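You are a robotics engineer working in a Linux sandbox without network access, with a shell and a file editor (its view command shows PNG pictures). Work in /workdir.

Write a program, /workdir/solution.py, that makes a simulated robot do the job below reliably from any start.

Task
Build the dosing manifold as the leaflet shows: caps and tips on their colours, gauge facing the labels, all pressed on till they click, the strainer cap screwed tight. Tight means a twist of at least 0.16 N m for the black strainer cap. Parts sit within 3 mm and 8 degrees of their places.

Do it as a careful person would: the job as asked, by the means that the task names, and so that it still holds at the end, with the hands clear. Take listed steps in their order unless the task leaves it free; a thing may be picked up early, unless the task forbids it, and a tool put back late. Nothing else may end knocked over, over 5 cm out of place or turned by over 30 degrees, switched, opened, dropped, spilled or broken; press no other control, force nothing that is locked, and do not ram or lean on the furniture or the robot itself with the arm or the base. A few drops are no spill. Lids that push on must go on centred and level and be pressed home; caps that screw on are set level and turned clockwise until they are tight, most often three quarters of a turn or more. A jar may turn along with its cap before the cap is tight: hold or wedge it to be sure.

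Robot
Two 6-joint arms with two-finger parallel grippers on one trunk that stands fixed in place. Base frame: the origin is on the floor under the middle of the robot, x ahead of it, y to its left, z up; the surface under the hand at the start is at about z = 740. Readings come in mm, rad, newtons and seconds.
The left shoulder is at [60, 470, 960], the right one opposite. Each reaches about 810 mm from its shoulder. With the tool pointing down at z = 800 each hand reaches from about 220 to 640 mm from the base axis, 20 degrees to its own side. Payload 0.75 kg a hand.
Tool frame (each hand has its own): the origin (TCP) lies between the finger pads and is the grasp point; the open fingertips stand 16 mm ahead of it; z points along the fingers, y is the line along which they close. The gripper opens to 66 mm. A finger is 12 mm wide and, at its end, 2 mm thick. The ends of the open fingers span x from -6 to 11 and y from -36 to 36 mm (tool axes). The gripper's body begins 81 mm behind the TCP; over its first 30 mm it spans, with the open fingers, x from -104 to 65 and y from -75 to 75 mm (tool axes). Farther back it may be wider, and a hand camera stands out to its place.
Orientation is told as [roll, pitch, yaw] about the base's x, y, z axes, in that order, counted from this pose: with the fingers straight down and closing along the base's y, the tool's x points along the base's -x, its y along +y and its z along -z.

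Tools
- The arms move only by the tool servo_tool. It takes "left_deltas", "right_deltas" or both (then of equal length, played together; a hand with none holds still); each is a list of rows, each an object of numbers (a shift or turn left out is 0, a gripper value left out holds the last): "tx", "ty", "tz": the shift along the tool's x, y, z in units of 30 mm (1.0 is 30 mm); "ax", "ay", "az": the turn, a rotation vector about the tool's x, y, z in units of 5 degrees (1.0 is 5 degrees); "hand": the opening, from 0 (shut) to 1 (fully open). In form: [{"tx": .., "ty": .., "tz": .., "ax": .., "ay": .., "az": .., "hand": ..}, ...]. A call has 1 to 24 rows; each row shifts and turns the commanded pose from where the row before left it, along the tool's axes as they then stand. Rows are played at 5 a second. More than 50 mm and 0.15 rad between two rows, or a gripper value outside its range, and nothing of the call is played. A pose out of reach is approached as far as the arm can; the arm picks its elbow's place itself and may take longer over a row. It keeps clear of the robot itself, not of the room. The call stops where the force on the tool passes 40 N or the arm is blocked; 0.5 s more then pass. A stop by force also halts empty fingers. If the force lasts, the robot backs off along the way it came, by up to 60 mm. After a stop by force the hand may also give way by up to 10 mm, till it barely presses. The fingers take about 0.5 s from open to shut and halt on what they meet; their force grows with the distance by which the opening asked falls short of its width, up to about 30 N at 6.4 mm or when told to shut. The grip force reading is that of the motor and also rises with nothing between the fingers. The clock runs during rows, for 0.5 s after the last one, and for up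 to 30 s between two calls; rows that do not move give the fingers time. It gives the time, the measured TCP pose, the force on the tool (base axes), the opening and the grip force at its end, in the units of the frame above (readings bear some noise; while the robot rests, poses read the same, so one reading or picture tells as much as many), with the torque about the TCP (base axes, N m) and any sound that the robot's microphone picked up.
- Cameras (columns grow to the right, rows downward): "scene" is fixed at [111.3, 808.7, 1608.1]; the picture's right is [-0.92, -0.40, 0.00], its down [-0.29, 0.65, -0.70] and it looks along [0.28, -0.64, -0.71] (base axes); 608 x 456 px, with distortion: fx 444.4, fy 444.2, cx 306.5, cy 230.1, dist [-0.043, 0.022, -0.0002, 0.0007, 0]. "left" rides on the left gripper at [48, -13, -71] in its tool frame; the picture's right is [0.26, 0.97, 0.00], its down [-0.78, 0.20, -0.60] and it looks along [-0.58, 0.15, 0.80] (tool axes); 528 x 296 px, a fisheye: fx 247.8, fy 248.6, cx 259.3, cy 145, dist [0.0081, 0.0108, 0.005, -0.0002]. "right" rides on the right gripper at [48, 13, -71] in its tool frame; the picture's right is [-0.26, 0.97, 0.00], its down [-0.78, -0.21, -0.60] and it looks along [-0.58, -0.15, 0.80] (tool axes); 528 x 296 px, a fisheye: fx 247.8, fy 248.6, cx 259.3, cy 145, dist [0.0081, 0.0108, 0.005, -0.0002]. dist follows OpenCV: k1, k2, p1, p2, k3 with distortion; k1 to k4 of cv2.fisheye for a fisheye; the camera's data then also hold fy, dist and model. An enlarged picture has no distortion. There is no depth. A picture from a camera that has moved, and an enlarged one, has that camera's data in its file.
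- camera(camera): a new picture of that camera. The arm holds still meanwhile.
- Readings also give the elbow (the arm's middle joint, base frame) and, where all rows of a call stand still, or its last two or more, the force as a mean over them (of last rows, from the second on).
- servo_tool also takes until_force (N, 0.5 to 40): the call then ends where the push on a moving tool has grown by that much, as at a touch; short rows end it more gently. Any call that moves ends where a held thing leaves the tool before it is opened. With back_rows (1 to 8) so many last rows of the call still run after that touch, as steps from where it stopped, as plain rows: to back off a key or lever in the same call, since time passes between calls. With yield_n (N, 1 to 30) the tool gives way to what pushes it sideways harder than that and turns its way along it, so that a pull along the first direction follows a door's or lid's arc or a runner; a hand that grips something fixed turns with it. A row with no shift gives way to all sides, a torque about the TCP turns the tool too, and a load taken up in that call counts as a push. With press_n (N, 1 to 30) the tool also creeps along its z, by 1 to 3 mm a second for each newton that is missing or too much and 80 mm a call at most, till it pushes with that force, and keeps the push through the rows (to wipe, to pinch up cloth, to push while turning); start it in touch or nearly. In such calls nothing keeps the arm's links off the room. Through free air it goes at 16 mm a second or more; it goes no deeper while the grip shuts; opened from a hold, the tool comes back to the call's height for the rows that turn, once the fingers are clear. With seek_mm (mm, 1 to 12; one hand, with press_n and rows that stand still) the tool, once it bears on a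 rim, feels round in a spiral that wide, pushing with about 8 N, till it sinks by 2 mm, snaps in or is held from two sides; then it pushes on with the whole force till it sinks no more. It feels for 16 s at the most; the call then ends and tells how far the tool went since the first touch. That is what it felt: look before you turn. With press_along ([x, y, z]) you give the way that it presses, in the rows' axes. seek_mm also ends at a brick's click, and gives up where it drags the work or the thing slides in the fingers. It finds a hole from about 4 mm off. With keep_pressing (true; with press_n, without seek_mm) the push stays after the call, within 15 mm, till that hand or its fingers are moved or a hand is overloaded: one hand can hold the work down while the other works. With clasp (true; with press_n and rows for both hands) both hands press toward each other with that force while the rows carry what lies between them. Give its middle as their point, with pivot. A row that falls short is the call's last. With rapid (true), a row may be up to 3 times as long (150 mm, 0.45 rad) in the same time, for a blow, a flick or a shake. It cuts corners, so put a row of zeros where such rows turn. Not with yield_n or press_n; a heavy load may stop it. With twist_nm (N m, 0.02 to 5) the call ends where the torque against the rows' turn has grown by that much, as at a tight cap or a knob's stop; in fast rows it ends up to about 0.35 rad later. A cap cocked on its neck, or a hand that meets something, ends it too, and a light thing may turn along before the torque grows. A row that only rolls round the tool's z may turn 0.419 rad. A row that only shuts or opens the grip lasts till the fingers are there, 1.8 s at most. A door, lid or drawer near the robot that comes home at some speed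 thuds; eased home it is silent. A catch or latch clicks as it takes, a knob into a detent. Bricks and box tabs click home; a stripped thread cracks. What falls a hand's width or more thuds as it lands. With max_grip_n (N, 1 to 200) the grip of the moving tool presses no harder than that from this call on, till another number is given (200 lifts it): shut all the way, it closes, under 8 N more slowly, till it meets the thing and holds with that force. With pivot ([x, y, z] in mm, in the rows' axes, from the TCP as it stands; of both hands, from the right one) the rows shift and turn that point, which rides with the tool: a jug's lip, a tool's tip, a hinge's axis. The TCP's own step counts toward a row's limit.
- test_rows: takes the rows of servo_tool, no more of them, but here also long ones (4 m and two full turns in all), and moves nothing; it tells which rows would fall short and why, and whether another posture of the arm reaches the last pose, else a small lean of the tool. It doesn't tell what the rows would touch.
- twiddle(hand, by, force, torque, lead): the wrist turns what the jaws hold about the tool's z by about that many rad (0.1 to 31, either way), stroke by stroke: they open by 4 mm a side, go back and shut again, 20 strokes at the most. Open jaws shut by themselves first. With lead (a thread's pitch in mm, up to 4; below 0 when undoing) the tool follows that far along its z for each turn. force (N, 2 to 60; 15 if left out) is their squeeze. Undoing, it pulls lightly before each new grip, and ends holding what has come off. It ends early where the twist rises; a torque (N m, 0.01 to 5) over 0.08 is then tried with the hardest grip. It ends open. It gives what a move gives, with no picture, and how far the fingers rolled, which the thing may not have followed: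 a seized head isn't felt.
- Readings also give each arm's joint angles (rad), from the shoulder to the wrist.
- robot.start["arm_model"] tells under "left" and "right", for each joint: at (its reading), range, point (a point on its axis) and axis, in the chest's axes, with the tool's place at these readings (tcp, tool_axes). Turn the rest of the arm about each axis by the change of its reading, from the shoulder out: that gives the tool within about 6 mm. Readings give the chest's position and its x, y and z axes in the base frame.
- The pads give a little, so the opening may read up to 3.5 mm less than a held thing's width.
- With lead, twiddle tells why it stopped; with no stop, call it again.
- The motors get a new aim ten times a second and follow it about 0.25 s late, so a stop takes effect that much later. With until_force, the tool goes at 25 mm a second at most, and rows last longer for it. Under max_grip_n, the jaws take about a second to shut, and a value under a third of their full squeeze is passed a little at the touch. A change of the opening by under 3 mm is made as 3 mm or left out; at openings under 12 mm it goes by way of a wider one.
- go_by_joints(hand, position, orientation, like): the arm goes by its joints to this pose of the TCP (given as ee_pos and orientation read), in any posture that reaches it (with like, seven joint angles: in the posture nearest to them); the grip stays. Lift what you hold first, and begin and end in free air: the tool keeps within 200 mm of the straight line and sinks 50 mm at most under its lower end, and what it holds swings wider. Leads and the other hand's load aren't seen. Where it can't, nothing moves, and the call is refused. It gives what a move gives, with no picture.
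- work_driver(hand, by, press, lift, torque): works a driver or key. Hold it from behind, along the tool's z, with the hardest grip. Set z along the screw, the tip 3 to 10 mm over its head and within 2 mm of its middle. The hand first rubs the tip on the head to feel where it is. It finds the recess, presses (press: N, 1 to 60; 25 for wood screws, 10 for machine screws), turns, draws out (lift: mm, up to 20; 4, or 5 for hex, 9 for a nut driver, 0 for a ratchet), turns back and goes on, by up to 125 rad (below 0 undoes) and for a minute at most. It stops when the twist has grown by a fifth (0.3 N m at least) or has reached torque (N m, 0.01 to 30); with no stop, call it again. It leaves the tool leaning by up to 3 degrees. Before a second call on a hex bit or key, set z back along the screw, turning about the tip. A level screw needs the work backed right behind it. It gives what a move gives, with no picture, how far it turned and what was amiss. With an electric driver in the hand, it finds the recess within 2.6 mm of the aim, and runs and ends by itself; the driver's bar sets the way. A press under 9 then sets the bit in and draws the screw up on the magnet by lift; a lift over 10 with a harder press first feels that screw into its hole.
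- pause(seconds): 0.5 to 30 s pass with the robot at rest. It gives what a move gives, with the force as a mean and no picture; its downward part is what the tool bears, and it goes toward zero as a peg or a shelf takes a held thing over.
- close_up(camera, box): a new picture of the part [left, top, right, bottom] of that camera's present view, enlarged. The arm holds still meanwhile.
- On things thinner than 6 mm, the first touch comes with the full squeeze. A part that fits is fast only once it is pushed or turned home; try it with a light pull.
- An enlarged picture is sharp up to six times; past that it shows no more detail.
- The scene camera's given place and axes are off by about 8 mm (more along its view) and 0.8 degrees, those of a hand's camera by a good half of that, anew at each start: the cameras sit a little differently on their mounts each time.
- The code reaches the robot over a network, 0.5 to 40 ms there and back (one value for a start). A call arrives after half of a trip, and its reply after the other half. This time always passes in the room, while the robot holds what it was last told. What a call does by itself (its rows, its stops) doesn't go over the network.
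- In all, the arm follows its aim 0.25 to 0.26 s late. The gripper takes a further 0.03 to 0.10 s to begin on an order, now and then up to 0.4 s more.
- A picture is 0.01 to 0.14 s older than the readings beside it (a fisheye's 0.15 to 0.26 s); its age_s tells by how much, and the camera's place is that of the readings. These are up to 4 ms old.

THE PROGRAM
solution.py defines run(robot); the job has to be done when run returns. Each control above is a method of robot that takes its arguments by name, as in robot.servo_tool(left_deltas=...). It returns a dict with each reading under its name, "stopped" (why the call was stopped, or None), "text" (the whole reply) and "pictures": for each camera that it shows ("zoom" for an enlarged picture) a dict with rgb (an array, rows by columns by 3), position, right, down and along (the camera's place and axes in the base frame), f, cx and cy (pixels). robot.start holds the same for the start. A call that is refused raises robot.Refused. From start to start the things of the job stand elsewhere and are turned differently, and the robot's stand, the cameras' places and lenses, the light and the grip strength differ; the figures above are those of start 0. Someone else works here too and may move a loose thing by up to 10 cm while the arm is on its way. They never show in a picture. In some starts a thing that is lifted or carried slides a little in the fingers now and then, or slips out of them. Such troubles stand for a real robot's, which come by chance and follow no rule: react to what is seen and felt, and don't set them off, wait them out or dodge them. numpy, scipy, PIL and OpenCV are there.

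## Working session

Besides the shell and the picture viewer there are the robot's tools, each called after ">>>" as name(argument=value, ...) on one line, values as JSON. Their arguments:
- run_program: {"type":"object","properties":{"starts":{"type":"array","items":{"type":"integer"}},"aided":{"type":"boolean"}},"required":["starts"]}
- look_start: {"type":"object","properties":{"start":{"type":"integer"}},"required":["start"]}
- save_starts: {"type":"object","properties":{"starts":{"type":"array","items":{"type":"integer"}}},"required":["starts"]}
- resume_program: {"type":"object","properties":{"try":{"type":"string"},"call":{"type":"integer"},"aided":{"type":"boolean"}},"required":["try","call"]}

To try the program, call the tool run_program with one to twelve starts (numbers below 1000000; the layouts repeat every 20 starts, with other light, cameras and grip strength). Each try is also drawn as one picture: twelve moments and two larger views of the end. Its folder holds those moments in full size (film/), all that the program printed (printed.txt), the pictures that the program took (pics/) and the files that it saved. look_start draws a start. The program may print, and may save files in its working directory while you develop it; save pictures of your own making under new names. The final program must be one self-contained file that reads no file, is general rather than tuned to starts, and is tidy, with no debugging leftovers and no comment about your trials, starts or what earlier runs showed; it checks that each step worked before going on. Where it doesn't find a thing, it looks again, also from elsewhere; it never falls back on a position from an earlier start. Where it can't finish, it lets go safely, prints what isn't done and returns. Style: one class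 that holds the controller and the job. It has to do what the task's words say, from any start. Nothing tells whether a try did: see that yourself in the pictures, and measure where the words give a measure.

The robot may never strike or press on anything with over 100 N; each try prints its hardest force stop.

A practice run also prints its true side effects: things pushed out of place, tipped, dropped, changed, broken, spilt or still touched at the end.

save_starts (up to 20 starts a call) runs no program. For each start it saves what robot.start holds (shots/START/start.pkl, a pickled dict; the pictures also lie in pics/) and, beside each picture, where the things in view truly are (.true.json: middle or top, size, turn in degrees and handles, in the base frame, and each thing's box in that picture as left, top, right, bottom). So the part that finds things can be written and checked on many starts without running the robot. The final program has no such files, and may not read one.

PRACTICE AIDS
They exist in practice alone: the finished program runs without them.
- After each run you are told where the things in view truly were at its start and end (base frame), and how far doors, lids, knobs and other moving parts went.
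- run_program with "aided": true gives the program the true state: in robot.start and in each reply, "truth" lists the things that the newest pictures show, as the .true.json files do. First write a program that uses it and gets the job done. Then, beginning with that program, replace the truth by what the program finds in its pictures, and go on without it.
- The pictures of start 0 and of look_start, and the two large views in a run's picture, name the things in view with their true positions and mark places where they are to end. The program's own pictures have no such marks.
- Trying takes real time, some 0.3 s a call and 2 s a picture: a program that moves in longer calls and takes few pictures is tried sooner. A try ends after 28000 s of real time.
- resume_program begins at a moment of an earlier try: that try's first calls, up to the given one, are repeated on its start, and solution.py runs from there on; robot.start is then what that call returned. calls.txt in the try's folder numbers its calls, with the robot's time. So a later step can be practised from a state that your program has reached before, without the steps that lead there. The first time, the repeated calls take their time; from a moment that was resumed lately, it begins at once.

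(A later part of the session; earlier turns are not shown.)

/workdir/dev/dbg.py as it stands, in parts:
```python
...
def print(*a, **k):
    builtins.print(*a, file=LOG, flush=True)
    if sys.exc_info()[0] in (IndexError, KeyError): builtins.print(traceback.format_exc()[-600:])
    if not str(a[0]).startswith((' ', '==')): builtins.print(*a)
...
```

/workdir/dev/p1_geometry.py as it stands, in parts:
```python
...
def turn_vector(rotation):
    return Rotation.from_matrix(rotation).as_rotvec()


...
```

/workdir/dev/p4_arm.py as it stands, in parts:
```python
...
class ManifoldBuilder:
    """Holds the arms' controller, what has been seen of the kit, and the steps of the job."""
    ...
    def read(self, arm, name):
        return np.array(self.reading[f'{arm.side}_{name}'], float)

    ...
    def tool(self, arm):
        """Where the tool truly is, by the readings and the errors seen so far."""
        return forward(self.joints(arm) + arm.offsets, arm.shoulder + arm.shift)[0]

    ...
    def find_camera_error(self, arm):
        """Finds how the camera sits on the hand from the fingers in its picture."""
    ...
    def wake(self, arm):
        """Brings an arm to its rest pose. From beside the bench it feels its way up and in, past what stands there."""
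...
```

```bash
cd /workdir/dev; sed -n 262,330p p3_models.py; sed -n 1,125p p4_arm.py
```

```text
        # So few edges tell little of its distance and tilt: the guess has to count for more.
        held = fit(views, pose, model, [.7, .7, .7, .002, .002, .002], 1.5, focus)
        best = held if held[1] > best[1] - .12 else best
    elif best[1] < .6:
        pose = search(views[0], [shifted(pose, depth * sight) for depth in (-5, 0, 5)], model, 10, 1.2)
        best = max(best, fit(views, pose, model, [4, 4, 4, .015, .015, .015], 1.5, focus), key=lambda f: f[1])
    return best[0] if best[1] > .45 and best[2] > (130 if rough else 12) else None


def finger_model(opening):
    rows = []
    for side in (-1, 1):
        y = side * opening / 2
        rows += [line([0, y, 16], [-16.47, y + side * 4.52, -30], [-1, -3 * side, 0], DARK, 24),
                 line([9.8, y, 16], [0, y, 16], [0, -3 * side, 1], DARK, 8),
                 line([9.64, y + side * 2, 16], [19.12, y + side * 21.7, -30], [1, 0, 0], DARK, 24)[:16]]
    return lambda eye: np.vstack(rows)


def finger_hulls(tool, opening):
    corners = np.array([[0, 0, 16], [9.8, 0, 16], [9.7, 2, 16], [-22, 6, -45], [19, 6, -45], [22, 28, -45],
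                        [-22, 28, -45]]) + [0, opening / 2, 0]
    return [moved(tool, corners * [1, side, 1]) for side in (-1, 1)]


def hand_spheres(opening, camera):
    """Spheres (x, y, z, radius in the tool frame) that outline the hand."""
    rows = []
    for back in np.linspace(0, 1.8, 14):
        for x in np.linspace(-16.5 * back, 9.8 + 9.3 * back, 4):
            rows += [(x, side * (opening / 2 + y), 16 - 46 * back, 0) for side in (-1, 1)
                     for y in (4.5 * back, 2 + 19.7 * back)]
    rows += [(x, y, -91, 10) for x in np.linspace(-94, 25, 5) for y in np.linspace(-65, 65, 5)]
    return np.array(rows + [(*(camera + [7, 0, -9]), 17)])


def ways_to_hold(shape, leans, height=None, contact=PINCH):
    """Pairs of cost and of a part's pose in the tool frame, with a point of the fingers at some height on it."""
    holds = []
    for lean in leans:
        for heading in [0] if shape.round else range(-180, 180, 6):
            axes = leaning(heading, lean)
            if not shape.round:
                closing = unit(np.cross(axes[:, 2], DIAL[:3, 2]) + 1e-3 * axes[:, 1])
                closing *= np.copysign(1, closing @ axes[:, 1])
                axes = Rotation.from_matrix(np.c_[np.cross(closing, axes[:, 2]), closing, axes[:, 2]]).as_matrix()
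            if abs(axes[2, 1]) < .7:
                tool = frame((height or shape.grip) * UP - axes @ contact, axes)
                holds.append((.1 * abs(lean) + .03 * abs(heading), inverse(tool)))
    return sorted(holds, key=lambda entry: entry[0])


def ways_to_mount(shape):
    """The holds in which a part is put on. The strainer cap is turned with the whole length of the pads."""
    if shape.kind == 'lid':
        return ways_to_hold(shape, range(0, 10, 3), contact=np.zeros(3))
    return ways_to_hold(shape, range(15, 40, 3))


def ways_to_shift(shape, pose):
    """The holds in which a part is taken to another spot. A wide one may be pinched at its very top."""
    if not upright(pose):
        return ways_to_hold(shape, range(-174, 175, 6))
    leans = range(12, 64, 3)
    at_top = ways_to_hold(shape, leans, shape.height - 6) if shape.kind in ('cap', 'lid') else []
    return ways_to_hold(shape, leans) + [(cost + 10, hold) for cost, hold in at_top]
# ---------------------------------------------------------------- the job

FAST, SLOW, CREEP = 36., 6., 2.5                                  # mm in a row
STIFFNESS = np.array([55., 250., 250., 11., 80., 12.])            # N m / rad of each joint
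REACH, FULL_REACH = 592., 598.                                    # mm from shoulder to wrist
LOWEST_LIFT = 1.215                                               # rad of the shoulder
WIDE_BOX, GAP_BOX = [110, 0, 406, 296], [172, 0, 348, 176]
TOUCH = 14.                                                       # N
BENCH, BENCH_EDGE = 745., 180.
LOOKOUTS = [(530, -150), (530, -320), (530, 20), (530, 190)]
MIDWAY = (350., 0.)
OPEN = 66.
SPINS = np.array([frame(rotation=turn(angle * UP)) for angle in np.radians(range(0, 360, 6))])
THREAD_LEAD, STROKE, FIRM_TWIST = 2., 2.6, .3                     # mm in a turn, rad, N m


class ManifoldBuilder:
    """Holds the arms' controller, what has been seen of the kit, and the steps of the job."""

    def __init__(self, robot):
        self.robot = robot
        self.reading = robot.start
        self.arms = [self.new_arm('left', 1), self.new_arm('right', -1)]
        self.parts = kit()
        self.manifold = None
        self.holders = []
        self.spots = []
        self.clicked = False

    def new_arm(self, side, sign):
        arm = Record(side=side, sign=sign, lens=self.reading['pictures'][side], part=None, hold=None, site=None,
                     shoulder=np.array(self.reading['chest position']) + [60, sign * 470, 0],
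                     drift=20., camera_error=np.eye(4),
                     offsets=np.zeros(6), shift=np.zeros(3), doubt=np.diag([.03 ** 2] * 6 + [15. ** 2] * 3))
        arm.command = self.read_pose(arm)
        arm.camera = inverse(arm.command) @ camera_pose(arm.lens)
        return arm

    # ------------------------------------------------------------ where an arm is, and moving it

    def read(self, arm, name):
        return np.array(self.reading[f'{arm.side}_{name}'], float)

    def read_pose(self, arm):
        rotation = Rotation.from_euler('xyz', self.read(arm, 'orientation')).as_matrix()
        return frame(self.read(arm, 'ee_pos'), rotation @ FINGERS_DOWN)

    def joints(self, arm):
        return backward(self.read_pose(arm), arm.shoulder)

    def tool(self, arm):
        """Where the tool truly is, by the readings and the errors seen so far."""
        return forward(self.joints(arm) + arm.offsets, arm.shoulder + arm.shift)[0]

    def solve(self, arm, tool):
        """The joint readings at which the tool truly has this pose."""
        return backward(tool, arm.shoulder + arm.shift) - arm.offsets

    def calibrate(self, arm, seen):
        """Kalman update of the joints' offsets and the arm's shift from a tool pose that was seen."""
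        arm.doubt += np.diag([.003 ** 2] * 6 + [1.] * 3)
        for _ in range(3):
            tool, jacobian = forward(self.joints(arm) + arm.offsets, arm.shoulder + arm.shift)
            slopes = np.c_[jacobian, np.eye(6, 3)]
            noise = np.diag([.05 ** 2] * 3 + [.0005 ** 2] * 3)
            gain = arm.doubt @ slopes.T @ np.linalg.inv(slopes @ arm.doubt @ slopes.T + noise)
            step = gain @ np.r_[seen[:3, 3] - tool[:3, 3], turn_vector(seen[:3, :3] @ tool[:3, :3].T)]
            arm.offsets, arm.shift = arm.offsets + step[:6], arm.shift + step[6:]
        arm.doubt -= gain @ slopes @ arm.doubt

    def holding_command(self, arm):
        """The command that just bears the arm's weight where it is, as it stands after a stop."""
        joints = self.joints(arm)
        return forward(joints + trailing(joints)[0], arm.shoulder)[0]

    def call(self, control, **arguments):
        """Uses one of the robot's controls, keeps its readings and listens for a click."""
        self.reading = control(**arguments)
        self.clicked |= 'heard: snap' in self.reading['text']

    def emptied(self, arm):
        return arm.part is not None and self.read(arm, 'width') < .5 * arm.part.shape.radius

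    def play(self, arm, commands, opening=None, **options):
        """Leads the commanded pose through some poses and lets the arm settle. Returns False after a stop."""
        rows, poses = [], [arm.command]
        for goal in commands + 3 * commands[-1:]:
            whole = inverse(poses[-1]) @ goal
            for left in range(int(max(norm(whole[:3, 3]), 340 * norm(turn_vector(whole[:3, :3]))) / 48) + 1, 0, -1):
                poses.append(between(poses[-1], goal, 1 / left))
                step = inverse(poses[-2]) @ poses[-1]
                values = np.r_[step[:3, 3] / 30, np.degrees(turn_vector(step[:3, :3])) / 5].round(6)
                rows.append(dict(zip(('tx', 'ty', 'tz', 'ax', 'ay', 'az'), values.tolist())))
        if opening is not None:
            rows[0]['hand'] = float(min(opening / OPEN, 1))
        for first in range(0, len(rows), 24):
            self.call(self.robot.servo_tool, **{f'{arm.side}_deltas': rows[first:first + 24]}, **options)
            arm.command = poses[min(first + 24, len(rows))]
            if self.reading['stopped']:
                arm.command, arm.drift = self.holding_command(arm), 20.
            if self.emptied(arm):
                raise RuntimeError('it slipped out of the fingers')
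            if self.reading['stopped']:
                return False
        return True

    def move(self, arm, *poses, step=FAST, push=None, **options):
        """Moves the tool straight through true poses, leading each joint by its sag and friction.

        With push (N, downward) the tool is taken to be in touch with something; 0 relaxes it.
        """
        joints, start = self.joints(arm), self.tool(arm)
        ways, commands = np.zeros(6), []
        for end in poses:
            length = max(norm(end[:3, 3] - start[:3, 3]), 250 * norm(turn_vector(start[:3, :3].T @ end[:3, :3])), 1e-6)
            gone = 0
            while gone < length:
                gone = min(length, gone + min(step, 4 + 2 * gone, 2.5 + .55 * (length - gone)))
                goal = self.solve(arm, between(start, end, gone / length))
                ways, joints = np.where(abs(goal - joints) > 1e-5, np.sign(goal - joints), ways), goal
                sag, friction = trailing(goal)
                if push is not None:
                    jacobian = forward(goal, arm.shoulder)[1]
                    sag = sag - push * jacobian[2] / 1000 / STIFFNESS
                    ways = np.clip(np.linalg.solve(jacobian, [0, 0, -3000, 0, 0, 0]), -1, 1) * (push > 0)
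```

```bash
cd /workdir/dev; cat p5_job.py p6_run.py
```

```text
    # ------------------------------------------------------------ keeping track of the loose parts

    def floor(self):
        return self.manifold[2, 3] - BLOCK_HEIGHT

    def loose(self):
        return [part for part in self.parts if part.state == 'loose']

    def lose(self, part, place, fallen):
        """Notes that a part has to be looked for again, beginning at some place."""
        part.state, part.pose, part.last, part.fast = 'loose', None, place, False
        for other in self.parts:
            other.fallen |= fallen and other.shape is part.shape

    def doubt(self, part):
        """Notes that a part could not be taken where it seemed to be."""
        place = middle(part.shape, part.pose)
        part.shape.misses.append(place)
        self.lose(part, place, False)

    def sightings(self, view, part):
        """Pairs of quality and pose for what looks like the part, on the bench or, if it fell, on the manifold."""
        corners = [[x, y, z] for x in (-1, 1) for y in (-1, 1) for z in (-BLOCK_HEIGHT, 10)]
        view = blocked_by(view, *(hull for other in self.parts if other.state in ('set', 'home')
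                                  for hull in part_hulls(other.shape, other.pose)))
        beside = view if part.fallen else blocked_by(view, moved(self.manifold, corners * np.r_[BLOCK_HALF_SIZE, 1]))
        found = []
        for height in (0, BLOCK_HEIGHT)[:1 + part.fallen]:
            for quality, pose in detect(beside, part.shape, self.floor() + height, part.fallen):
                place = moved(inverse(self.manifold), middle(part.shape, pose))
                if (abs(place[:2]) < BLOCK_HALF_SIZE).all() == (height > 0) and pose[0, 3] > BENCH_EDGE:
                    found.append((quality, pose))
        return found

    def take_stock(self, view, parts):
        """Notes where a view shows these loose parts. Alike parts are dealt out in the order of their places."""
        for sought in {id(part.shape): part for part in parts}.values():
            shape = sought.shape
            alike = [part for part in self.loose() if part.shape is shape]
            others = [part for part in self.parts if part.shape is not shape and part.pose is not None]
            found = [(quality, pose) for quality, pose in self.sightings(view, sought)
                     if all(other.quality < quality or norm(middle(other.shape, other.pose) - middle(shape, pose))
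                            > other.shape.radius for other in others)]
            for part in alike:
                if part.pose is not None:
                    ends = pixels(view, moved(part.pose, [0 * UP, shape.height * UP]))
                    found.append((part.quality * (.8 if in_sight(view, ends, 40).all() else 1), part.pose))
            found = sorted(distinct(found, shape)[:len(alike)], key=lambda entry: -entry[1][:3, 3] @ self.manifold[:3, 1])
            for part, (quality, pose) in zip(alike, found + [(0., None)] * len(alike)):
                part.quality, part.pose = quality, pose

    def survey(self, point, parts):
        """Looks over a point of the bench for some loose parts. Returns the wide view, or None."""
        point = np.r_[point[:2], self.floor()]
        for arm in sorted(self.arms, key=lambda arm: norm(point - arm.shoulder)):
            if self.look_over(arm, point):
                views = [self.look(arm), self.look(arm, box=GAP_BOX)]
                self.register(arm, views)
                self.take_stock(views[1], parts)
                return views[0]
        return None

    def locate(self, part):
        """Searches for a part whose place is not known: where it was last, then all over the bench, then lying."""
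        near = [] if part.last is None else list(part.last[:2] + [[0, 0], [0, 90], [0, -90], [-90, 0], [70, 0]])
        everywhere = [(x, y) for x in (420, 590, 270) for y in range(-400, 301, 140)]
        for points in (near + LOOKOUTS, near + everywhere):
            for point in points:
                self.survey(np.array(point, float), [other for other in self.loose() if other.pose is None])
                if part.pose is not None:
                    return
            self.lose(part, part.last, True)
        raise LookupError('it was not found')

    def find_spots(self):
        """Finds bare, even spots within reach of both arms, on which a part can change hands."""
        centre = np.array([*MIDWAY, self.floor()])
        view = self.survey(centre, [])
        patch = grid(30, 2, np.eye(2, 3))
        self.spots = []
        for spot in centre + grid(80, 20, np.eye(2, 3)) if view else []:
            spots = pixels(view, spot + patch).reshape(31, 31, 2)
            logs = cv2.GaussianBlur(opponent(sample(view.rgb, spots)), (0, 0), 1)
            roughness = max(norm(np.diff(logs, axis=axis)).max() for axis in (0, 1))
            if in_sight(view, spots).all() and roughness < .06:
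                self.spots.append(frame(spot, self.manifold[:3, :3]))

    def free_spot(self, part):
        """The bare spot nearest the manifold that nothing stands close to."""
        obstacles = self.obstacles(part)
        spots = [spot for spot in self.spots if (norm(obstacles[:, :2] - spot[:2, 3]) - obstacles[:, 2]).min() > 60]
        if not spots:
            raise LookupError('there is no free spot to set it down')
        return min(spots, key=lambda spot: norm(spot[:2, 3] - MIDWAY))

    def spot_sites(self, part, lying):
        """Pairs of cost and pose for a part on a free spot: standing or, at more cost, with its top toward the robot."""
        shape, spot = part.shape, self.free_spot(part)
        headings = sorted(range(-180, 180, 30), key=abs)
        sites = [(.05 * abs(heading), spot @ resting(shape, heading)) for heading in ([0] if shape.round else headings)]
        return sites + [(40 + .2 * abs(heading), spot @ resting(shape, heading + 180, tilt))
                        for heading in headings for tilt in shape.lies if lying]

    def plan(self, part):
        """The arm, the hold and the site of a part's next move: onto the manifold, else to a spot between the arms."""
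        shape, standing = part.shape, upright(part.pose)
        if standing:
            cost, arm, hold, _ = self.route(part, ways_to_mount(shape), [(0, self.station(part, shape.seat))],
                                            shape.clear - shape.seat + 5, FULL_REACH if shape.kind == 'lid' else REACH - 4)
            if cost < 9 or arm and norm(part.pose[:2, 3] - MIDWAY) < 60:
                return arm, hold, self.station(part)
        _, arm, hold, site = self.route(part, ways_to_shift(shape, part.pose), self.spot_sites(part, not standing), 20)
        if arm is None:
            self.doubt(part)
            raise RuntimeError('no hand can get at it')
        return arm, hold, site

    # ------------------------------------------------------------ taking up and setting down

    def look_at(self, arm, shape, pose, margin=0.):
        return self.look(arm, middle(shape, pose), .6 * shape.height + 12 + margin)

    def take_hold(self, arm, part, hold):
        """Closes a hand on a resting part. Returns False, with nothing touched, if things don't stand as planned."""
        shape, planned = part.shape, part.pose
        opening = 2 * shape.radius + 14
        goal = raised(self.reach_for(arm, part, planned, hold, 20), 0 if upright(planned) else 2.5)
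        self.travel(arm, goal @ frame(-60 * UP), opening)
        self.take_stock(self.look(arm), [other for other in self.loose() if not other.fallen and (
            other.pose is None or norm(other.pose[:3, 3] - planned[:3, 3]) < 170)])
        if part.pose is None or norm(part.pose[:3, 3] - planned[:3, 3]) > 15:
            return False
        grasp, part.pose = inverse(planned) @ goal, planned
        for back in (60, 18, 0, 0, 0):
            if back == 18:
                self.move(arm, part.pose @ grasp @ frame(-back * UP), step=SLOW)
            elif back == 0:
                self.home_in(arm, part.pose @ grasp, (1, .8))
            if not self.see_resting(self.look_at(arm, shape, part.pose, back / 5), part, 5 + back / 8):
                self.doubt(part)
            if part.pose is None or part.pose[:3, 2] @ planned[:3, 2] < .95 or (
                    back == 60 and self.clearance(arm, part.pose @ grasp, opening - 4, self.obstacles(part)) < -1):
                self.move(arm, self.tool(arm) @ frame((back - 61) * UP), step=SLOW)
                return False
            if back == 0 and abs(moved(part.pose @ grasp, PINCH) - moved(self.tool(arm), PINCH)).max() < 1.2:
                break
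        arm.part, arm.hold, arm.site = part, inverse(self.tool(arm)) @ part.pose, part.pose
        part.state, part.pose = 'held', None
        self.grip(arm, 0)
        return True

    def lift(self, arm):
        self.move(arm, raised(self.tool(arm), 25), step=SLOW)
        self.see_held(arm, self.look_at(arm, arm.part.shape, self.tool(arm) @ arm.hold))

    def foot(self, arm):
        """How far the held part's foot is off its site."""
        return (self.tool(arm) @ arm.hold - arm.site)[:3, 3]

    def aim(self, arm, height):
        """The tool pose that has the held part as its site is, but higher. A round part keeps its spin."""
        off = inverse(arm.site) @ self.tool(arm) @ arm.hold
        spin = np.arctan2(off[1, 0] - off[0, 1], off[0, 0] + off[1, 1]) * (arm.part is None or arm.part.shape.round)
        return raised(arm.site, height) @ frame(rotation=turn(spin * UP)) @ inverse(arm.hold)

    def carry(self, arm, site, lowest, highest):
        """Brings the held part over a site, in a stance that serves from one height down to another."""
        arm.site = site
        tool = self.reach_for(arm, arm.part, raised(site, lowest), arm.hold, highest - lowest)
        self.travel(arm, raised(tool, highest - lowest + 2) @ frame(-18 * UP))

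    def lower(self, arm, by, push):
        """Aims the held part lower, straight over its site. Returns how far it sank."""
        height = self.foot(arm)[2]
        self.move(arm, self.aim(arm, height - by), step=CREEP, push=push)
        return height - self.foot(arm)[2]

    def let_go(self, arm, state):
        self.move(arm, self.tool(arm), step=SLOW, push=0)
        part, arm.part = arm.part, None
        part.state, part.pose, part.quality = state, self.tool(arm) @ arm.hold, 1.
        self.grip(arm, 2 * part.shape.radius + 10)
        self.move(arm, raised(self.tool(arm), 12), step=SLOW)

    def put_down(self, arm, site):
        """Sets the held part down on a bare spot, feeling for the surface."""
        part = arm.part
        self.carry(arm, site, 0, 10)
        self.see_held(arm, self.look_at(arm, part.shape, self.tool(arm) @ arm.hold))
        self.move(arm, self.aim(arm, 4), step=SLOW)
        for _ in range(10):
            if self.lower(arm, 4, .5) < 1:
                break
        self.let_go(arm, 'loose')
        if not self.see_resting(self.look_at(arm, part.shape, part.pose), part):
            self.lose(part, site[:3, 3], True)

    # ------------------------------------------------------------ mounting

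    def sight(self, arm, free=True):
        """Looks at the held part over its place. While it hangs free, its hold is checked too."""
        part = arm.part
        low, high = arm.site[:3, 3], moved(self.tool(arm) @ arm.hold, part.shape.height * UP)
        close, wide = self.look(arm, (low + high) / 2, .45 * norm(high - low) + 14), self.look(arm)
        if free and not self.see_held(arm, close):
            raise RuntimeError('it was not made out between the fingers')
        if not self.register(arm, [wide, close], part.station + 10 * UP):
            raise RuntimeError('the manifold was not made out')
        pinch = moved(inverse(arm.hold), PINCH)
        if free and (norm(pinch[:2]) > 5.5 or pinch[2] > part.shape.grip + 6):
            raise RuntimeError('it slid too far in the fingers')
        if self.stretch(arm, self.aim(arm, part.shape.clear)) > FULL_REACH + 1:
            raise RuntimeError('the hand cannot get there with it so held')

    def enter(self, arm):
        """Lowers the held part until it is past the rim of its fitting."""
        shape = arm.part.shape
        for _ in range(4):
            self.move(arm, self.aim(arm, shape.clear + 3), step=SLOW)
            for _ in range(3):
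                self.sight(arm)
                if norm(self.foot(arm)[:2]) < .8:
                    break
                self.home_in(arm, self.aim(arm, shape.clear + 3), (.5, 1.5), arm.hold[:3, 3], 3)
            self.move(arm, self.aim(arm, shape.inside + 2), step=CREEP, push=.5)
            for push in (2, 4, 6, 8):
                self.lower(arm, 3, push)
                if self.entered(arm):
                    return
            self.sight(arm, False)
            self.move(arm, raised(self.tool(arm), max(5, shape.inside - self.foot(arm)[2] + 8)), step=CREEP)
        raise RuntimeError('it did not go onto its fitting')

    def entered(self, arm):
        foot = (self.tool(arm) @ arm.hold - self.station(arm.part))[:3, 3]
        return norm(foot[:2]) < 4 and foot[2] < arm.part.shape.inside

    def press(self, arm, shape):
        """Presses a part ever harder until it clicks, meets the bottom or slides. Returns whether it clicked."""
        for push in range(4, 37, 4):
            for _ in range(6):
                if self.clicked or self.foot(arm)[2] < shape.seat - 2.5:
                    return self.clicked
                sank = self.lower(arm, 3, push)
                if sank < 1.2:
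                    break
            if shape.male and push >= 20 and sank < .4 and self.foot(arm)[2] < shape.seat + 1.5:
                break
        return self.clicked

    def sink(self, arm):
        """Lowers the held part until it rests."""
        for _ in range(8):
            if self.lower(arm, 4, 3) < 1:
                break

    def twist(self, arm):
        """The torque against a clockwise turn of the hand, as a mean while it stands still."""
        self.call(self.robot.pause, seconds=.5)
        return -self.read(arm, 'ft_torque') @ self.tool(arm)[:3, 2]

    def roll(self, arm, degrees, height, push=None):
        """Turns the hand clockwise round the upright through its site."""
        self.move(arm, turned_about(arm.site[:3, 3], -np.radians(degrees) * UP) @ self.aim(arm, height), step=45, push=push)

    def grip_afresh(self, arm, height):
        """Opens the hand, turns it back to the beginning of a stroke and closes it again."""
        self.roll(arm, 0, self.foot(arm)[2], 0)
        self.grip(arm, 2 * arm.part.shape.radius + 10)
        self.roll(arm, -np.degrees(self.joints(arm)[5] + STROKE / 2), height)
        self.home_in(arm, self.aim(arm, height), (.7, 1), np.zeros(3), 3)
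        self.grip(arm, 0)

    def screw(self, arm):
        """Turns the held cap, stroke by stroke, until it is tight in two grips running. Returns whether it is."""
        self.sink(arm)
        top, turned, wary, strained, firm = self.foot(arm)[2], 0., 0, 0, False
        while turned < 5:
            before = self.joints(arm)[5]
            self.roll(arm, 5 if wary else 18, self.foot(arm)[2] - 2, 4)
            turned += max(self.joints(arm)[5] - before, .03) / (2 * np.pi)
            twist = self.twist(arm)
            wary = 5 if twist > FIRM_TWIST / 2 else max(wary - 1, 0)
            strained = strained + 1 if twist > .75 * FIRM_TWIST else 0
            tight = twist > FIRM_TWIST or strained > 5
            if tight and firm:
                return True
            firm = tight or firm and wary > 0
            if tight or self.joints(arm)[5] > STROKE / 2:
                self.grip_afresh(arm, top - THREAD_LEAD * min(turned, 3.5))
                strained = 0
        return False

    def inspect(self, arm, part):
        """Looks how a part sits on its fitting, and notes whether it is home, merely set on or gone."""
        shape, seat = part.shape, self.station(part, part.shape.seat)
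        views = [self.look(arm), self.look_at(arm, shape, seat, 8)]
        if not self.register(arm, views, part.station):
            raise RuntimeError('the manifold was not made out')
        part.pose, quality = fit_mounted(views[1], seat, shape)
        if quality < .4:
            self.lose(part, seat[:3, 3], True)
        elif not shape.round and angle_between(part.pose[:3, 0], seat[:3, 0]) > 6:
            part.state, part.fast = 'loose', False
        elif part.pose[2, 3] - seat[2, 3] < (1.5 if shape.male or shape.kind == 'lid' else 2.5) and (part.fast or shape.male):
            part.state = 'home'
        elif shape.kind == 'strainer':
            part.state = 'loose'

    def fit_on(self, arm):
        """Brings the held part onto its fitting, makes it fast there and lets go."""
        part, shape = arm.part, arm.part.shape
        self.carry(arm, self.station(part), shape.seat, shape.clear + 5)
        self.sight(arm)
        self.move(arm, self.aim(arm, shape.clear + 8), step=SLOW)
        self.clicked = False
        self.enter(arm)
        if shape.kind == 'strainer':
            self.sink(arm)
        else:
            part.fast = self.screw(arm) if shape.kind == 'lid' else self.press(arm, shape)
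        self.let_go(arm, 'set')
        self.inspect(arm, part)

    def finish(self, part):
        """Makes a part fast that was left on its fitting: with the fingertips from above or, the cap, in a new grip."""
        shape, screwed = part.shape, part.shape.kind == 'lid'
        part.pose = self.station(part, shape.seat + 3)
        holds = ways_to_mount(shape) if screwed else ways_to_hold(shape, range(9, 46, 3), shape.height, FINGERTIP)
        _, arm, hold, _ = self.route(part, holds, [(0, part.pose)], 20)
        if arm is None:
            raise LookupError('no hand can get at it')
        tool = self.reach_for(arm, part, part.pose, hold, 20)
        self.travel(arm, raised(tool, 5) @ frame(-40 * UP), 2 * shape.radius + 14)
        self.inspect(arm, part)
        if part.state != 'set':
            return
        if screwed:
            if self.take_hold(arm, part, hold):
                arm.site = self.station(part)
                part.fast = self.screw(arm)
                self.let_go(arm, 'set')
                self.inspect(arm, part)
            return
        arm.hold, arm.site = hold, self.station(part)
        above = part.pose[2, 3] - arm.site[2, 3] + 5
        self.move(arm, self.aim(arm, above), step=SLOW, opening=0 if shape.kind == 'tip' else 9)
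        self.register(arm, [self.look(arm)], part.station)
        self.home_in(arm, self.aim(arm, above), (.6, 1.5), FINGERTIP)
        self.clicked = False
        part.fast = self.press(arm, shape)
        self.move(arm, raised(self.tool(arm), 15), step=SLOW)
        self.grip(arm, 2 * shape.radius + 14)
        self.inspect(arm, part)

    # ------------------------------------------------------------ the job as a whole

    def advance(self, part):
        """Takes a part one move nearer its place. Returns whether it is home."""
        if part.state == 'set':
            self.finish(part)
        elif part.pose is None:
            self.locate(part)
        elif part.state == 'loose':
            arm, hold, site = self.plan(part)
            if self.take_hold(arm, part, hold):
                self.lift(arm)
                if np.allclose(site, self.station(part)):
                    self.fit_on(arm)
                else:
                    self.put_down(arm, site)
        return part.state == 'home'

    def recover(self):
        """Leaves both hands empty after a setback."""
        for arm in self.arms:
            part = arm.part
            if part is None:
                continue
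            self.call(self.robot.pause, seconds=1)
            pose = self.tool(arm) @ arm.hold
            if self.emptied(arm):
                arm.part = None
                self.lose(part, pose[:3, 3], True)
                if norm((pose - self.station(part))[:2, 3]) < 12:
                    part.state, part.pose = 'set', self.station(part, part.shape.seat)
            elif self.entered(arm):
                self.let_go(arm, 'set')
            else:
                self.move(arm, raised(self.tool(arm), 25), step=SLOW)
                costs = [(extra + self.stance(arm, part, site, arm.hold, 10, FULL_REACH)[0], site)
                         for extra, site in self.spot_sites(part, True)]
                self.put_down(arm, min(costs, key=lambda entry: entry[0])[1])

    def prepare(self):
        """Readies the arms and finds the manifold and the parts. Returns whether the manifold was found."""
        self.manifold = None
        for arm in self.arms:
            self.wake(arm)
            self.find_camera_error(arm)
        if not self.find_manifold():
            return False
        for point in LOOKOUTS:
            self.survey(np.array(point, float), self.loose())
        self.holders = [(*part.pose[:2, 3], part.shape.holder[0], self.floor() + part.shape.holder[1])
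                        for part in self.parts if part.shape.holder and part.pose is not None]
        self.find_spots()
        return True

    def withdraw(self):
        for arm in self.arms:
            self.park(arm)
        return True

    def persist(self, what, tries, step, *arguments):
        """Repeats a step, recovering from each setback, until it succeeds. Returns whether it did."""
        for _ in range(tries):
            try:
                self.recover()
                if step(*arguments):
                    return True
            except (RuntimeError, self.robot.Refused) as setback:
                print(f'Setback with the {what}: {setback}.')
            except LookupError as reason:
                print(f'Leaving the {what}: {reason}.')
                break
        return False

    def build(self):
        """Mounts the parts in order, goes over what is left once more, and tells what isn't done."""
        if self.persist('first look round', 3, self.prepare):
            for k, part in 2 * list(enumerate(self.parts)):
                beneath = [other for other in self.parts[:k] if (other.station == part.station).all()]
                if part.state != 'home' and all(other.state == 'home' for other in beneath):
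                    self.persist(part.name, 14, self.advance, part)
        self.persist('arms', 4, self.withdraw)
        undone = [part.name for part in self.parts if part.state != 'home']
        print(f'Not done: {", ".join(undone)}.' if undone else 'The manifold is built.')


def run(robot):
    ManifoldBuilder(robot).build()
```

```bash
cd /workdir/dev; cat dbg.py inj.py mk.sh summ.py
```

```text
np.set_printoptions(linewidth=220, suppress=True, precision=1, floatmode='fixed')
import pickle, builtins, zlib, base64, time, copy, sys, traceback
DBG = Record(n=0, calls=0, tag='', heard='', depth=0, part=None, hook=None)
LOG, FITS = open('log.txt', 'w'), open('fits.pkl', 'wb')
def print(*a, **k):
    builtins.print(*a, file=LOG, flush=True)
    if sys.exc_info()[0] in (IndexError, KeyError): builtins.print(traceback.format_exc()[-600:])
    if not str(a[0]).startswith((' ', '==')): builtins.print(*a)
_make_view = make_view
def make_view(picture, pose):
    DBG.n += 1; picture['n'] = DBG.n
    pickle.dump(('pic', DBG.n, {k: v for k, v in picture.items() if k != 'rgb'}, cv2.imencode('.jpg', picture['rgb'][..., ::-1], [1, 96, cv2.IMWRITE_JPEG_SAMPLING_FACTOR, cv2.IMWRITE_JPEG_SAMPLING_FACTOR_444])[1].tobytes(), pose), FITS); FITS.flush()
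    return _make_view(picture, pose)
_part_model = part_model
def part_model(shape, *a):
    m = _part_model(shape, *a); m.what = ('part', shape.kind, shape.colour, a); return m
_manifold_model = manifold_model
def manifold_model(mounted=()):
    m = _manifold_model(mounted); m.what = ('manifold', [p.name for p in mounted]); return m
_fit = fit
def fit(views, pose, model, *a, **k):
    r = _fit(views, pose, model, *a, **k); what = getattr(model, 'what', ('fingers',)); caller = sys._getframe(1).f_code.co_name; caller = sys._getframe(2).f_code.co_name if caller == 'fit_part' else caller
    if caller != 'detect' or r[1] > .5:
        pickle.dump(('fit', caller, what, [(v.lens['n'], v.pose, zlib.compress(v.blocked.tobytes())) for v in views], pose, a, r), FITS); FITS.flush()
    if caller not in ('detect', 'fit_mounted'):
        pv = a[2] if len(a) > 2 else np.zeros(3)
        print('      fit', caller, what[1] if what[0] == 'part' else '', [v.lens['n'] for v in views], 'q %.2f' % r[1], r[2], 'd', moved(r[0], pv) - moved(pose, pv))
    return r
_fit_mounted = fit_mounted
def fit_mounted(view, seat, shape):
    r = _fit_mounted(view, seat, shape); miss = inverse(seat) @ r[0]
    print(' FINAL', DBG.part, '%.2f' % r[1], miss[:3, 3], np.degrees(turn_vector(miss[:3, :3])), view.lens['n']); return r
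def odd(text): return [l[:150] for l in text.split('\n') if l and not l.startswith(('left_', 'right_', 'chest', 't:', 'stops so far', 'left joints', 'right joints'))]
def wrap(name):
    def deco(g):
        f = getattr(ManifoldBuilder, name); setattr(ManifoldBuilder, name, lambda self, *a, **k: g(f, self, *a, **k))
    return deco
def nom(b, pose): return frame([490, -65, 790]) @ inverse(b.manifold) @ pose
@wrap('move')
def _(f, self, arm, *poses, **k):
    d = norm(self.tool(arm)[:3, 3] - poses[-1][:3, 3]); DBG.heard = ''
    try: f(self, arm, *poses, **k)
    finally: print('    move %.0f' % self.reading['t'], arm.side[0], 'd %.0f' % d, 'push %s' % k['push'] if k.get('push') is not None else '', 'err', self.tool(arm)[:3, 3] - poses[-1][:3, 3], 'F', self.read(arm, 'contact_force'), 'w', self.read(arm, 'width'), odd(DBG.heard) or '', self.foot(arm) if (arm.part or 'push' in k) and arm.site is not None and norm(self.foot(arm)[:2]) < 20 else '')
@wrap('sight')
def _(f, self, arm, *a):
    try: f(self, arm, *a)
    finally:
        local = inverse(arm.site) @ self.tool(arm) @ arm.hold
        print('   SIGHT foot', local[:3, 3], 'tilt', np.degrees(local[:2, 2]), 'grip at', moved(inverse(arm.hold), PINCH), 'lean %.1f' % angle_between(arm.hold[:3, 2], -UP), 'stretch %.0f' % self.stretch(arm, self.tool(arm)))
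@wrap('twist')
def _(f, self, arm):
    r = f(self, arm); print('  TW %.2f %.3f' % (self.joints(arm)[5], r)); return r
@wrap('plan')
def _(f, self, part):
    t = time.time(); arm, hold, site = r = f(self, part)
    print('==', part.name, arm.side, 'lean %.0f' % np.degrees(np.arctan2(-hold[0, 2], -hold[2, 2])), middle(part.shape, nom(self, part.pose)), nom(self, site)[:3, 3], 't %.0f' % self.reading['t'], *([] if upright(part.pose) else ['axis', part.pose[:3, 2], '->', site[:3, 2]]), 'cpu %.0f' % (time.time() - t)); return r
@wrap('finish')
def _(f, self, part):
    print('== finish', part.name, 'lean 0'); f(self, part)
@wrap('locate')
def _(f, self, part):
    print('  LOCATE', part.name, part.fallen, part.last); f(self, part); print('  LOCATED', middle(part.shape, nom(self, part.pose)), part.pose[:3, 2], '%.2f' % part.quality, DBG.n)
@wrap('advance')
def _(f, self, part):
    if DBG.part != part.name or part.fallen: checkpoint(self, part.name)
    DBG.part = part.name; return f(self, part)
@wrap('prepare')
def _(f, b):
    r = f(b)
    if r: print(' found', [(p.name[:9], None if p.pose is None else np.rint(nom(b, p.pose)[:3, 3]).astype(int).tolist(), round(float(p.quality), 2)) for p in b.parts], len(b.spots))
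    return r
class Counted:
    def __init__(self, robot): self._r = robot; self.start = robot.start; self.Refused = robot.Refused
    def __getattr__(self, name):
        f = getattr(self._r, name)
        def g(**k):
            DBG.calls += 1; r = f(**k); DBG.heard += r['text'] + '\n' if name != 'close_up' else ''; return r
        return g
@wrap('__init__')
def _(f, self, robot): f(self, Counted(robot))
def checkpoint(b, name):
    state = {k: v for k, v in vars(b).items() if k not in ('robot', 'reading')}
    lenses = [arm.lens for arm in b.arms]
    for arm in b.arms: arm.lens = {**arm.lens, 'rgb': np.zeros((296, 528, 0))}
    open('ck_%04d.pkl' % DBG.calls, 'wb').write(pickle.dumps(state))
    for arm, lens in zip(b.arms, lenses): arm.lens = lens
    print('  CHECKPOINT', DBG.calls, name)
def restore(robot, blob):
    b = ManifoldBuilder.__new__(ManifoldBuilder); vars(b).update(pickle.loads(zlib.decompress(base64.b64decode(blob))))
    b.robot = Counted(robot); b.reading = robot.start if 'left_ee_pos' in robot.start else robot.pause(seconds=.5)
    return b
def nominal(b, sides=('left', 'right')):
    spots = [(615, 205), (615, 140), (615, -270), (615, -335), (450, -275), (450, 145), (450, -350), (450, 220), (525, 220), (525, -350), (525, 150), (525, -280), (625, 60), (625, -65), (625, -185)]
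    b.manifold = frame([490, -65, 790]); b.spots = [frame([x, y, 750]) for x in (350, 330, 310) for y in (0, 20, -20, 40, -40)]
    for part, xy in zip(b.parts, spots): part.pose = frame([*xy, 750]); part.quality = .7
    for arm in b.arms: b.wake(arm); b.find_camera_error(arm)
    for arm in b.arms:
        if arm.side in sides: b.tie_to_manifold(arm)

INJ = Record(faults={}, n=0, rng=None)
@wrap('__init__')
def _(f, self, robot):
    f(self, robot)
    INJ.rng = rng = np.random.default_rng(int(abs(np.sum(robot.start['right_ee_pos']) * 977 + robot.start['pictures']['left']['rgb'].sum())))
    for k in rng.choice(15, 5, replace=False): INJ.faults[self.parts[k].name] = str(rng.choice(['lift', 'lift', 'rise', 'mid', 'mid', 'over']))
@wrap('lift')
def _(f, self, arm): INJ.n = 0; f(self, arm)
def drop(self, arm):
    kind = INJ.faults.pop(arm.part.name); p = nom(self, self.tool(arm) @ arm.hold)[:3, 3]
    LOG.write('INJ %s %s %s\n' % (kind, arm.part.name, p))
    self.call(self.robot.servo_tool, **{f'{arm.side}_deltas': [dict(hand=float(self.read(arm, 'width') + 6) / 66), {}, {}, {}, dict(hand=0), {}, {}, {}]})
    raise RuntimeError('injected')
@wrap('move')
def _(f, self, arm, *poses, **k):
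    kind = arm.part and arm.part.state == 'held' and INJ.faults.get(arm.part.name); INJ.n += bool(kind)
    if kind in ('rise', 'mid') and INJ.n == 2:
        f(self, arm, between(self.tool(arm), poses[0], INJ.rng.uniform(.4, 1)) if kind == 'rise' else poses[0])
        if kind == 'mid': f(self, arm, between(poses[0], poses[-1], INJ.rng.uniform(.1, .9)))
        drop(self, arm)
    f(self, arm, *poses, **k)
    if kind == 'lift' and INJ.n == 1 or kind == 'over' and INJ.n == 3: drop(self, arm)
#!/bin/sh
cd /workdir/dev; cat "$@" > ../solution.py
import re,sys,glob,numpy as np
spots = [(615, 205), (615, 140), (615, -270), (615, -335), (450, -275), (450, 145), (450, -350), (450, 220), (525, 220), (525, -350), (525, 150), (525, -280), (625, 60), (625, -65), (625, -185),(350,0)]
for r in sorted(glob.glob('/workdir/runs/'+sys.argv[1])):
    L=open(r+'/log.txt').read().split('\n'); ev=[]; cur=''; last=None; qs=[]
    tw=[]
    for l in L:
        if l.startswith('=='):
            cur=l.split(' lean')[0][3:]
            m=re.search(r'\[(.*?)\]',l)
            if 'finish' in l: ev.append(cur)
            elif np.linalg.norm(np.array(spots)-np.array(m[1].split(),float)[:2],axis=1).min()>35: ev.append('MOVED '+cur+m[0])
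            elif cur==last: ev.append('again '+cur)
            last=cur
        if 'LOCATE ' in l or l.startswith(('Setback','Leaving','Not done','INJ')): ev.append(l.strip()[:70])
        if 'stopped' in l and 'move' in l: ev.append('STOP '+cur)
        if 'heard' in l and 'heard: snap' not in l: ev.append(re.search("heard[^']*",l)[0])
        if l.startswith('  TW'): tw.append(l.split()[1:])
        if l.startswith(' FINAL'):
            m=re.search(r'(\d\.\d\d) \[(.*?)\] \[(.*?)\]',l); p=np.array(m[2].split(),float); a=np.array(m[3].split(),float)
            if float(m[1])<.6 or abs(p).max()>1.2 or abs(a).max()>4: ev.append(l.strip()[6:80])
    t=np.array(tw,float).reshape(-1,2); d=np.diff(t[:,0]) if len(t) else t
    print(r[-11:],'turn %.0f'%np.degrees(d[d>0].sum()+.31*(d<0).sum()),'free max %.2f'%(t[:-12,1].max() if len(t)>12 else 0),'end',' '.join('%.2f'%x for x in t[-6:,1]),'\n     '+'; '.join(ev) if ev else '')
```

```bash
cd /workdir/dev; cat > t_wake.py <<'E'

def run(robot):
    b = ManifoldBuilder(robot)
    for arm in b.arms:
        builtins.print(arm.side, b.tool(arm)[:3, 3], b.read(arm, 'contact_force'))
        b.wake(arm)
        builtins.print(' cam', b.find_camera_error(arm), np.degrees(turn_vector(arm.camera_error[:3,:3])), arm.camera_error[:3,3])
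    builtins.print(open('log.txt').read())
E
./mk.sh p1_geometry.py p2_vision.py p3_models.py p4_arm.py p5_job.py dbg.py t_wake.py
```

```text
(no output)
```

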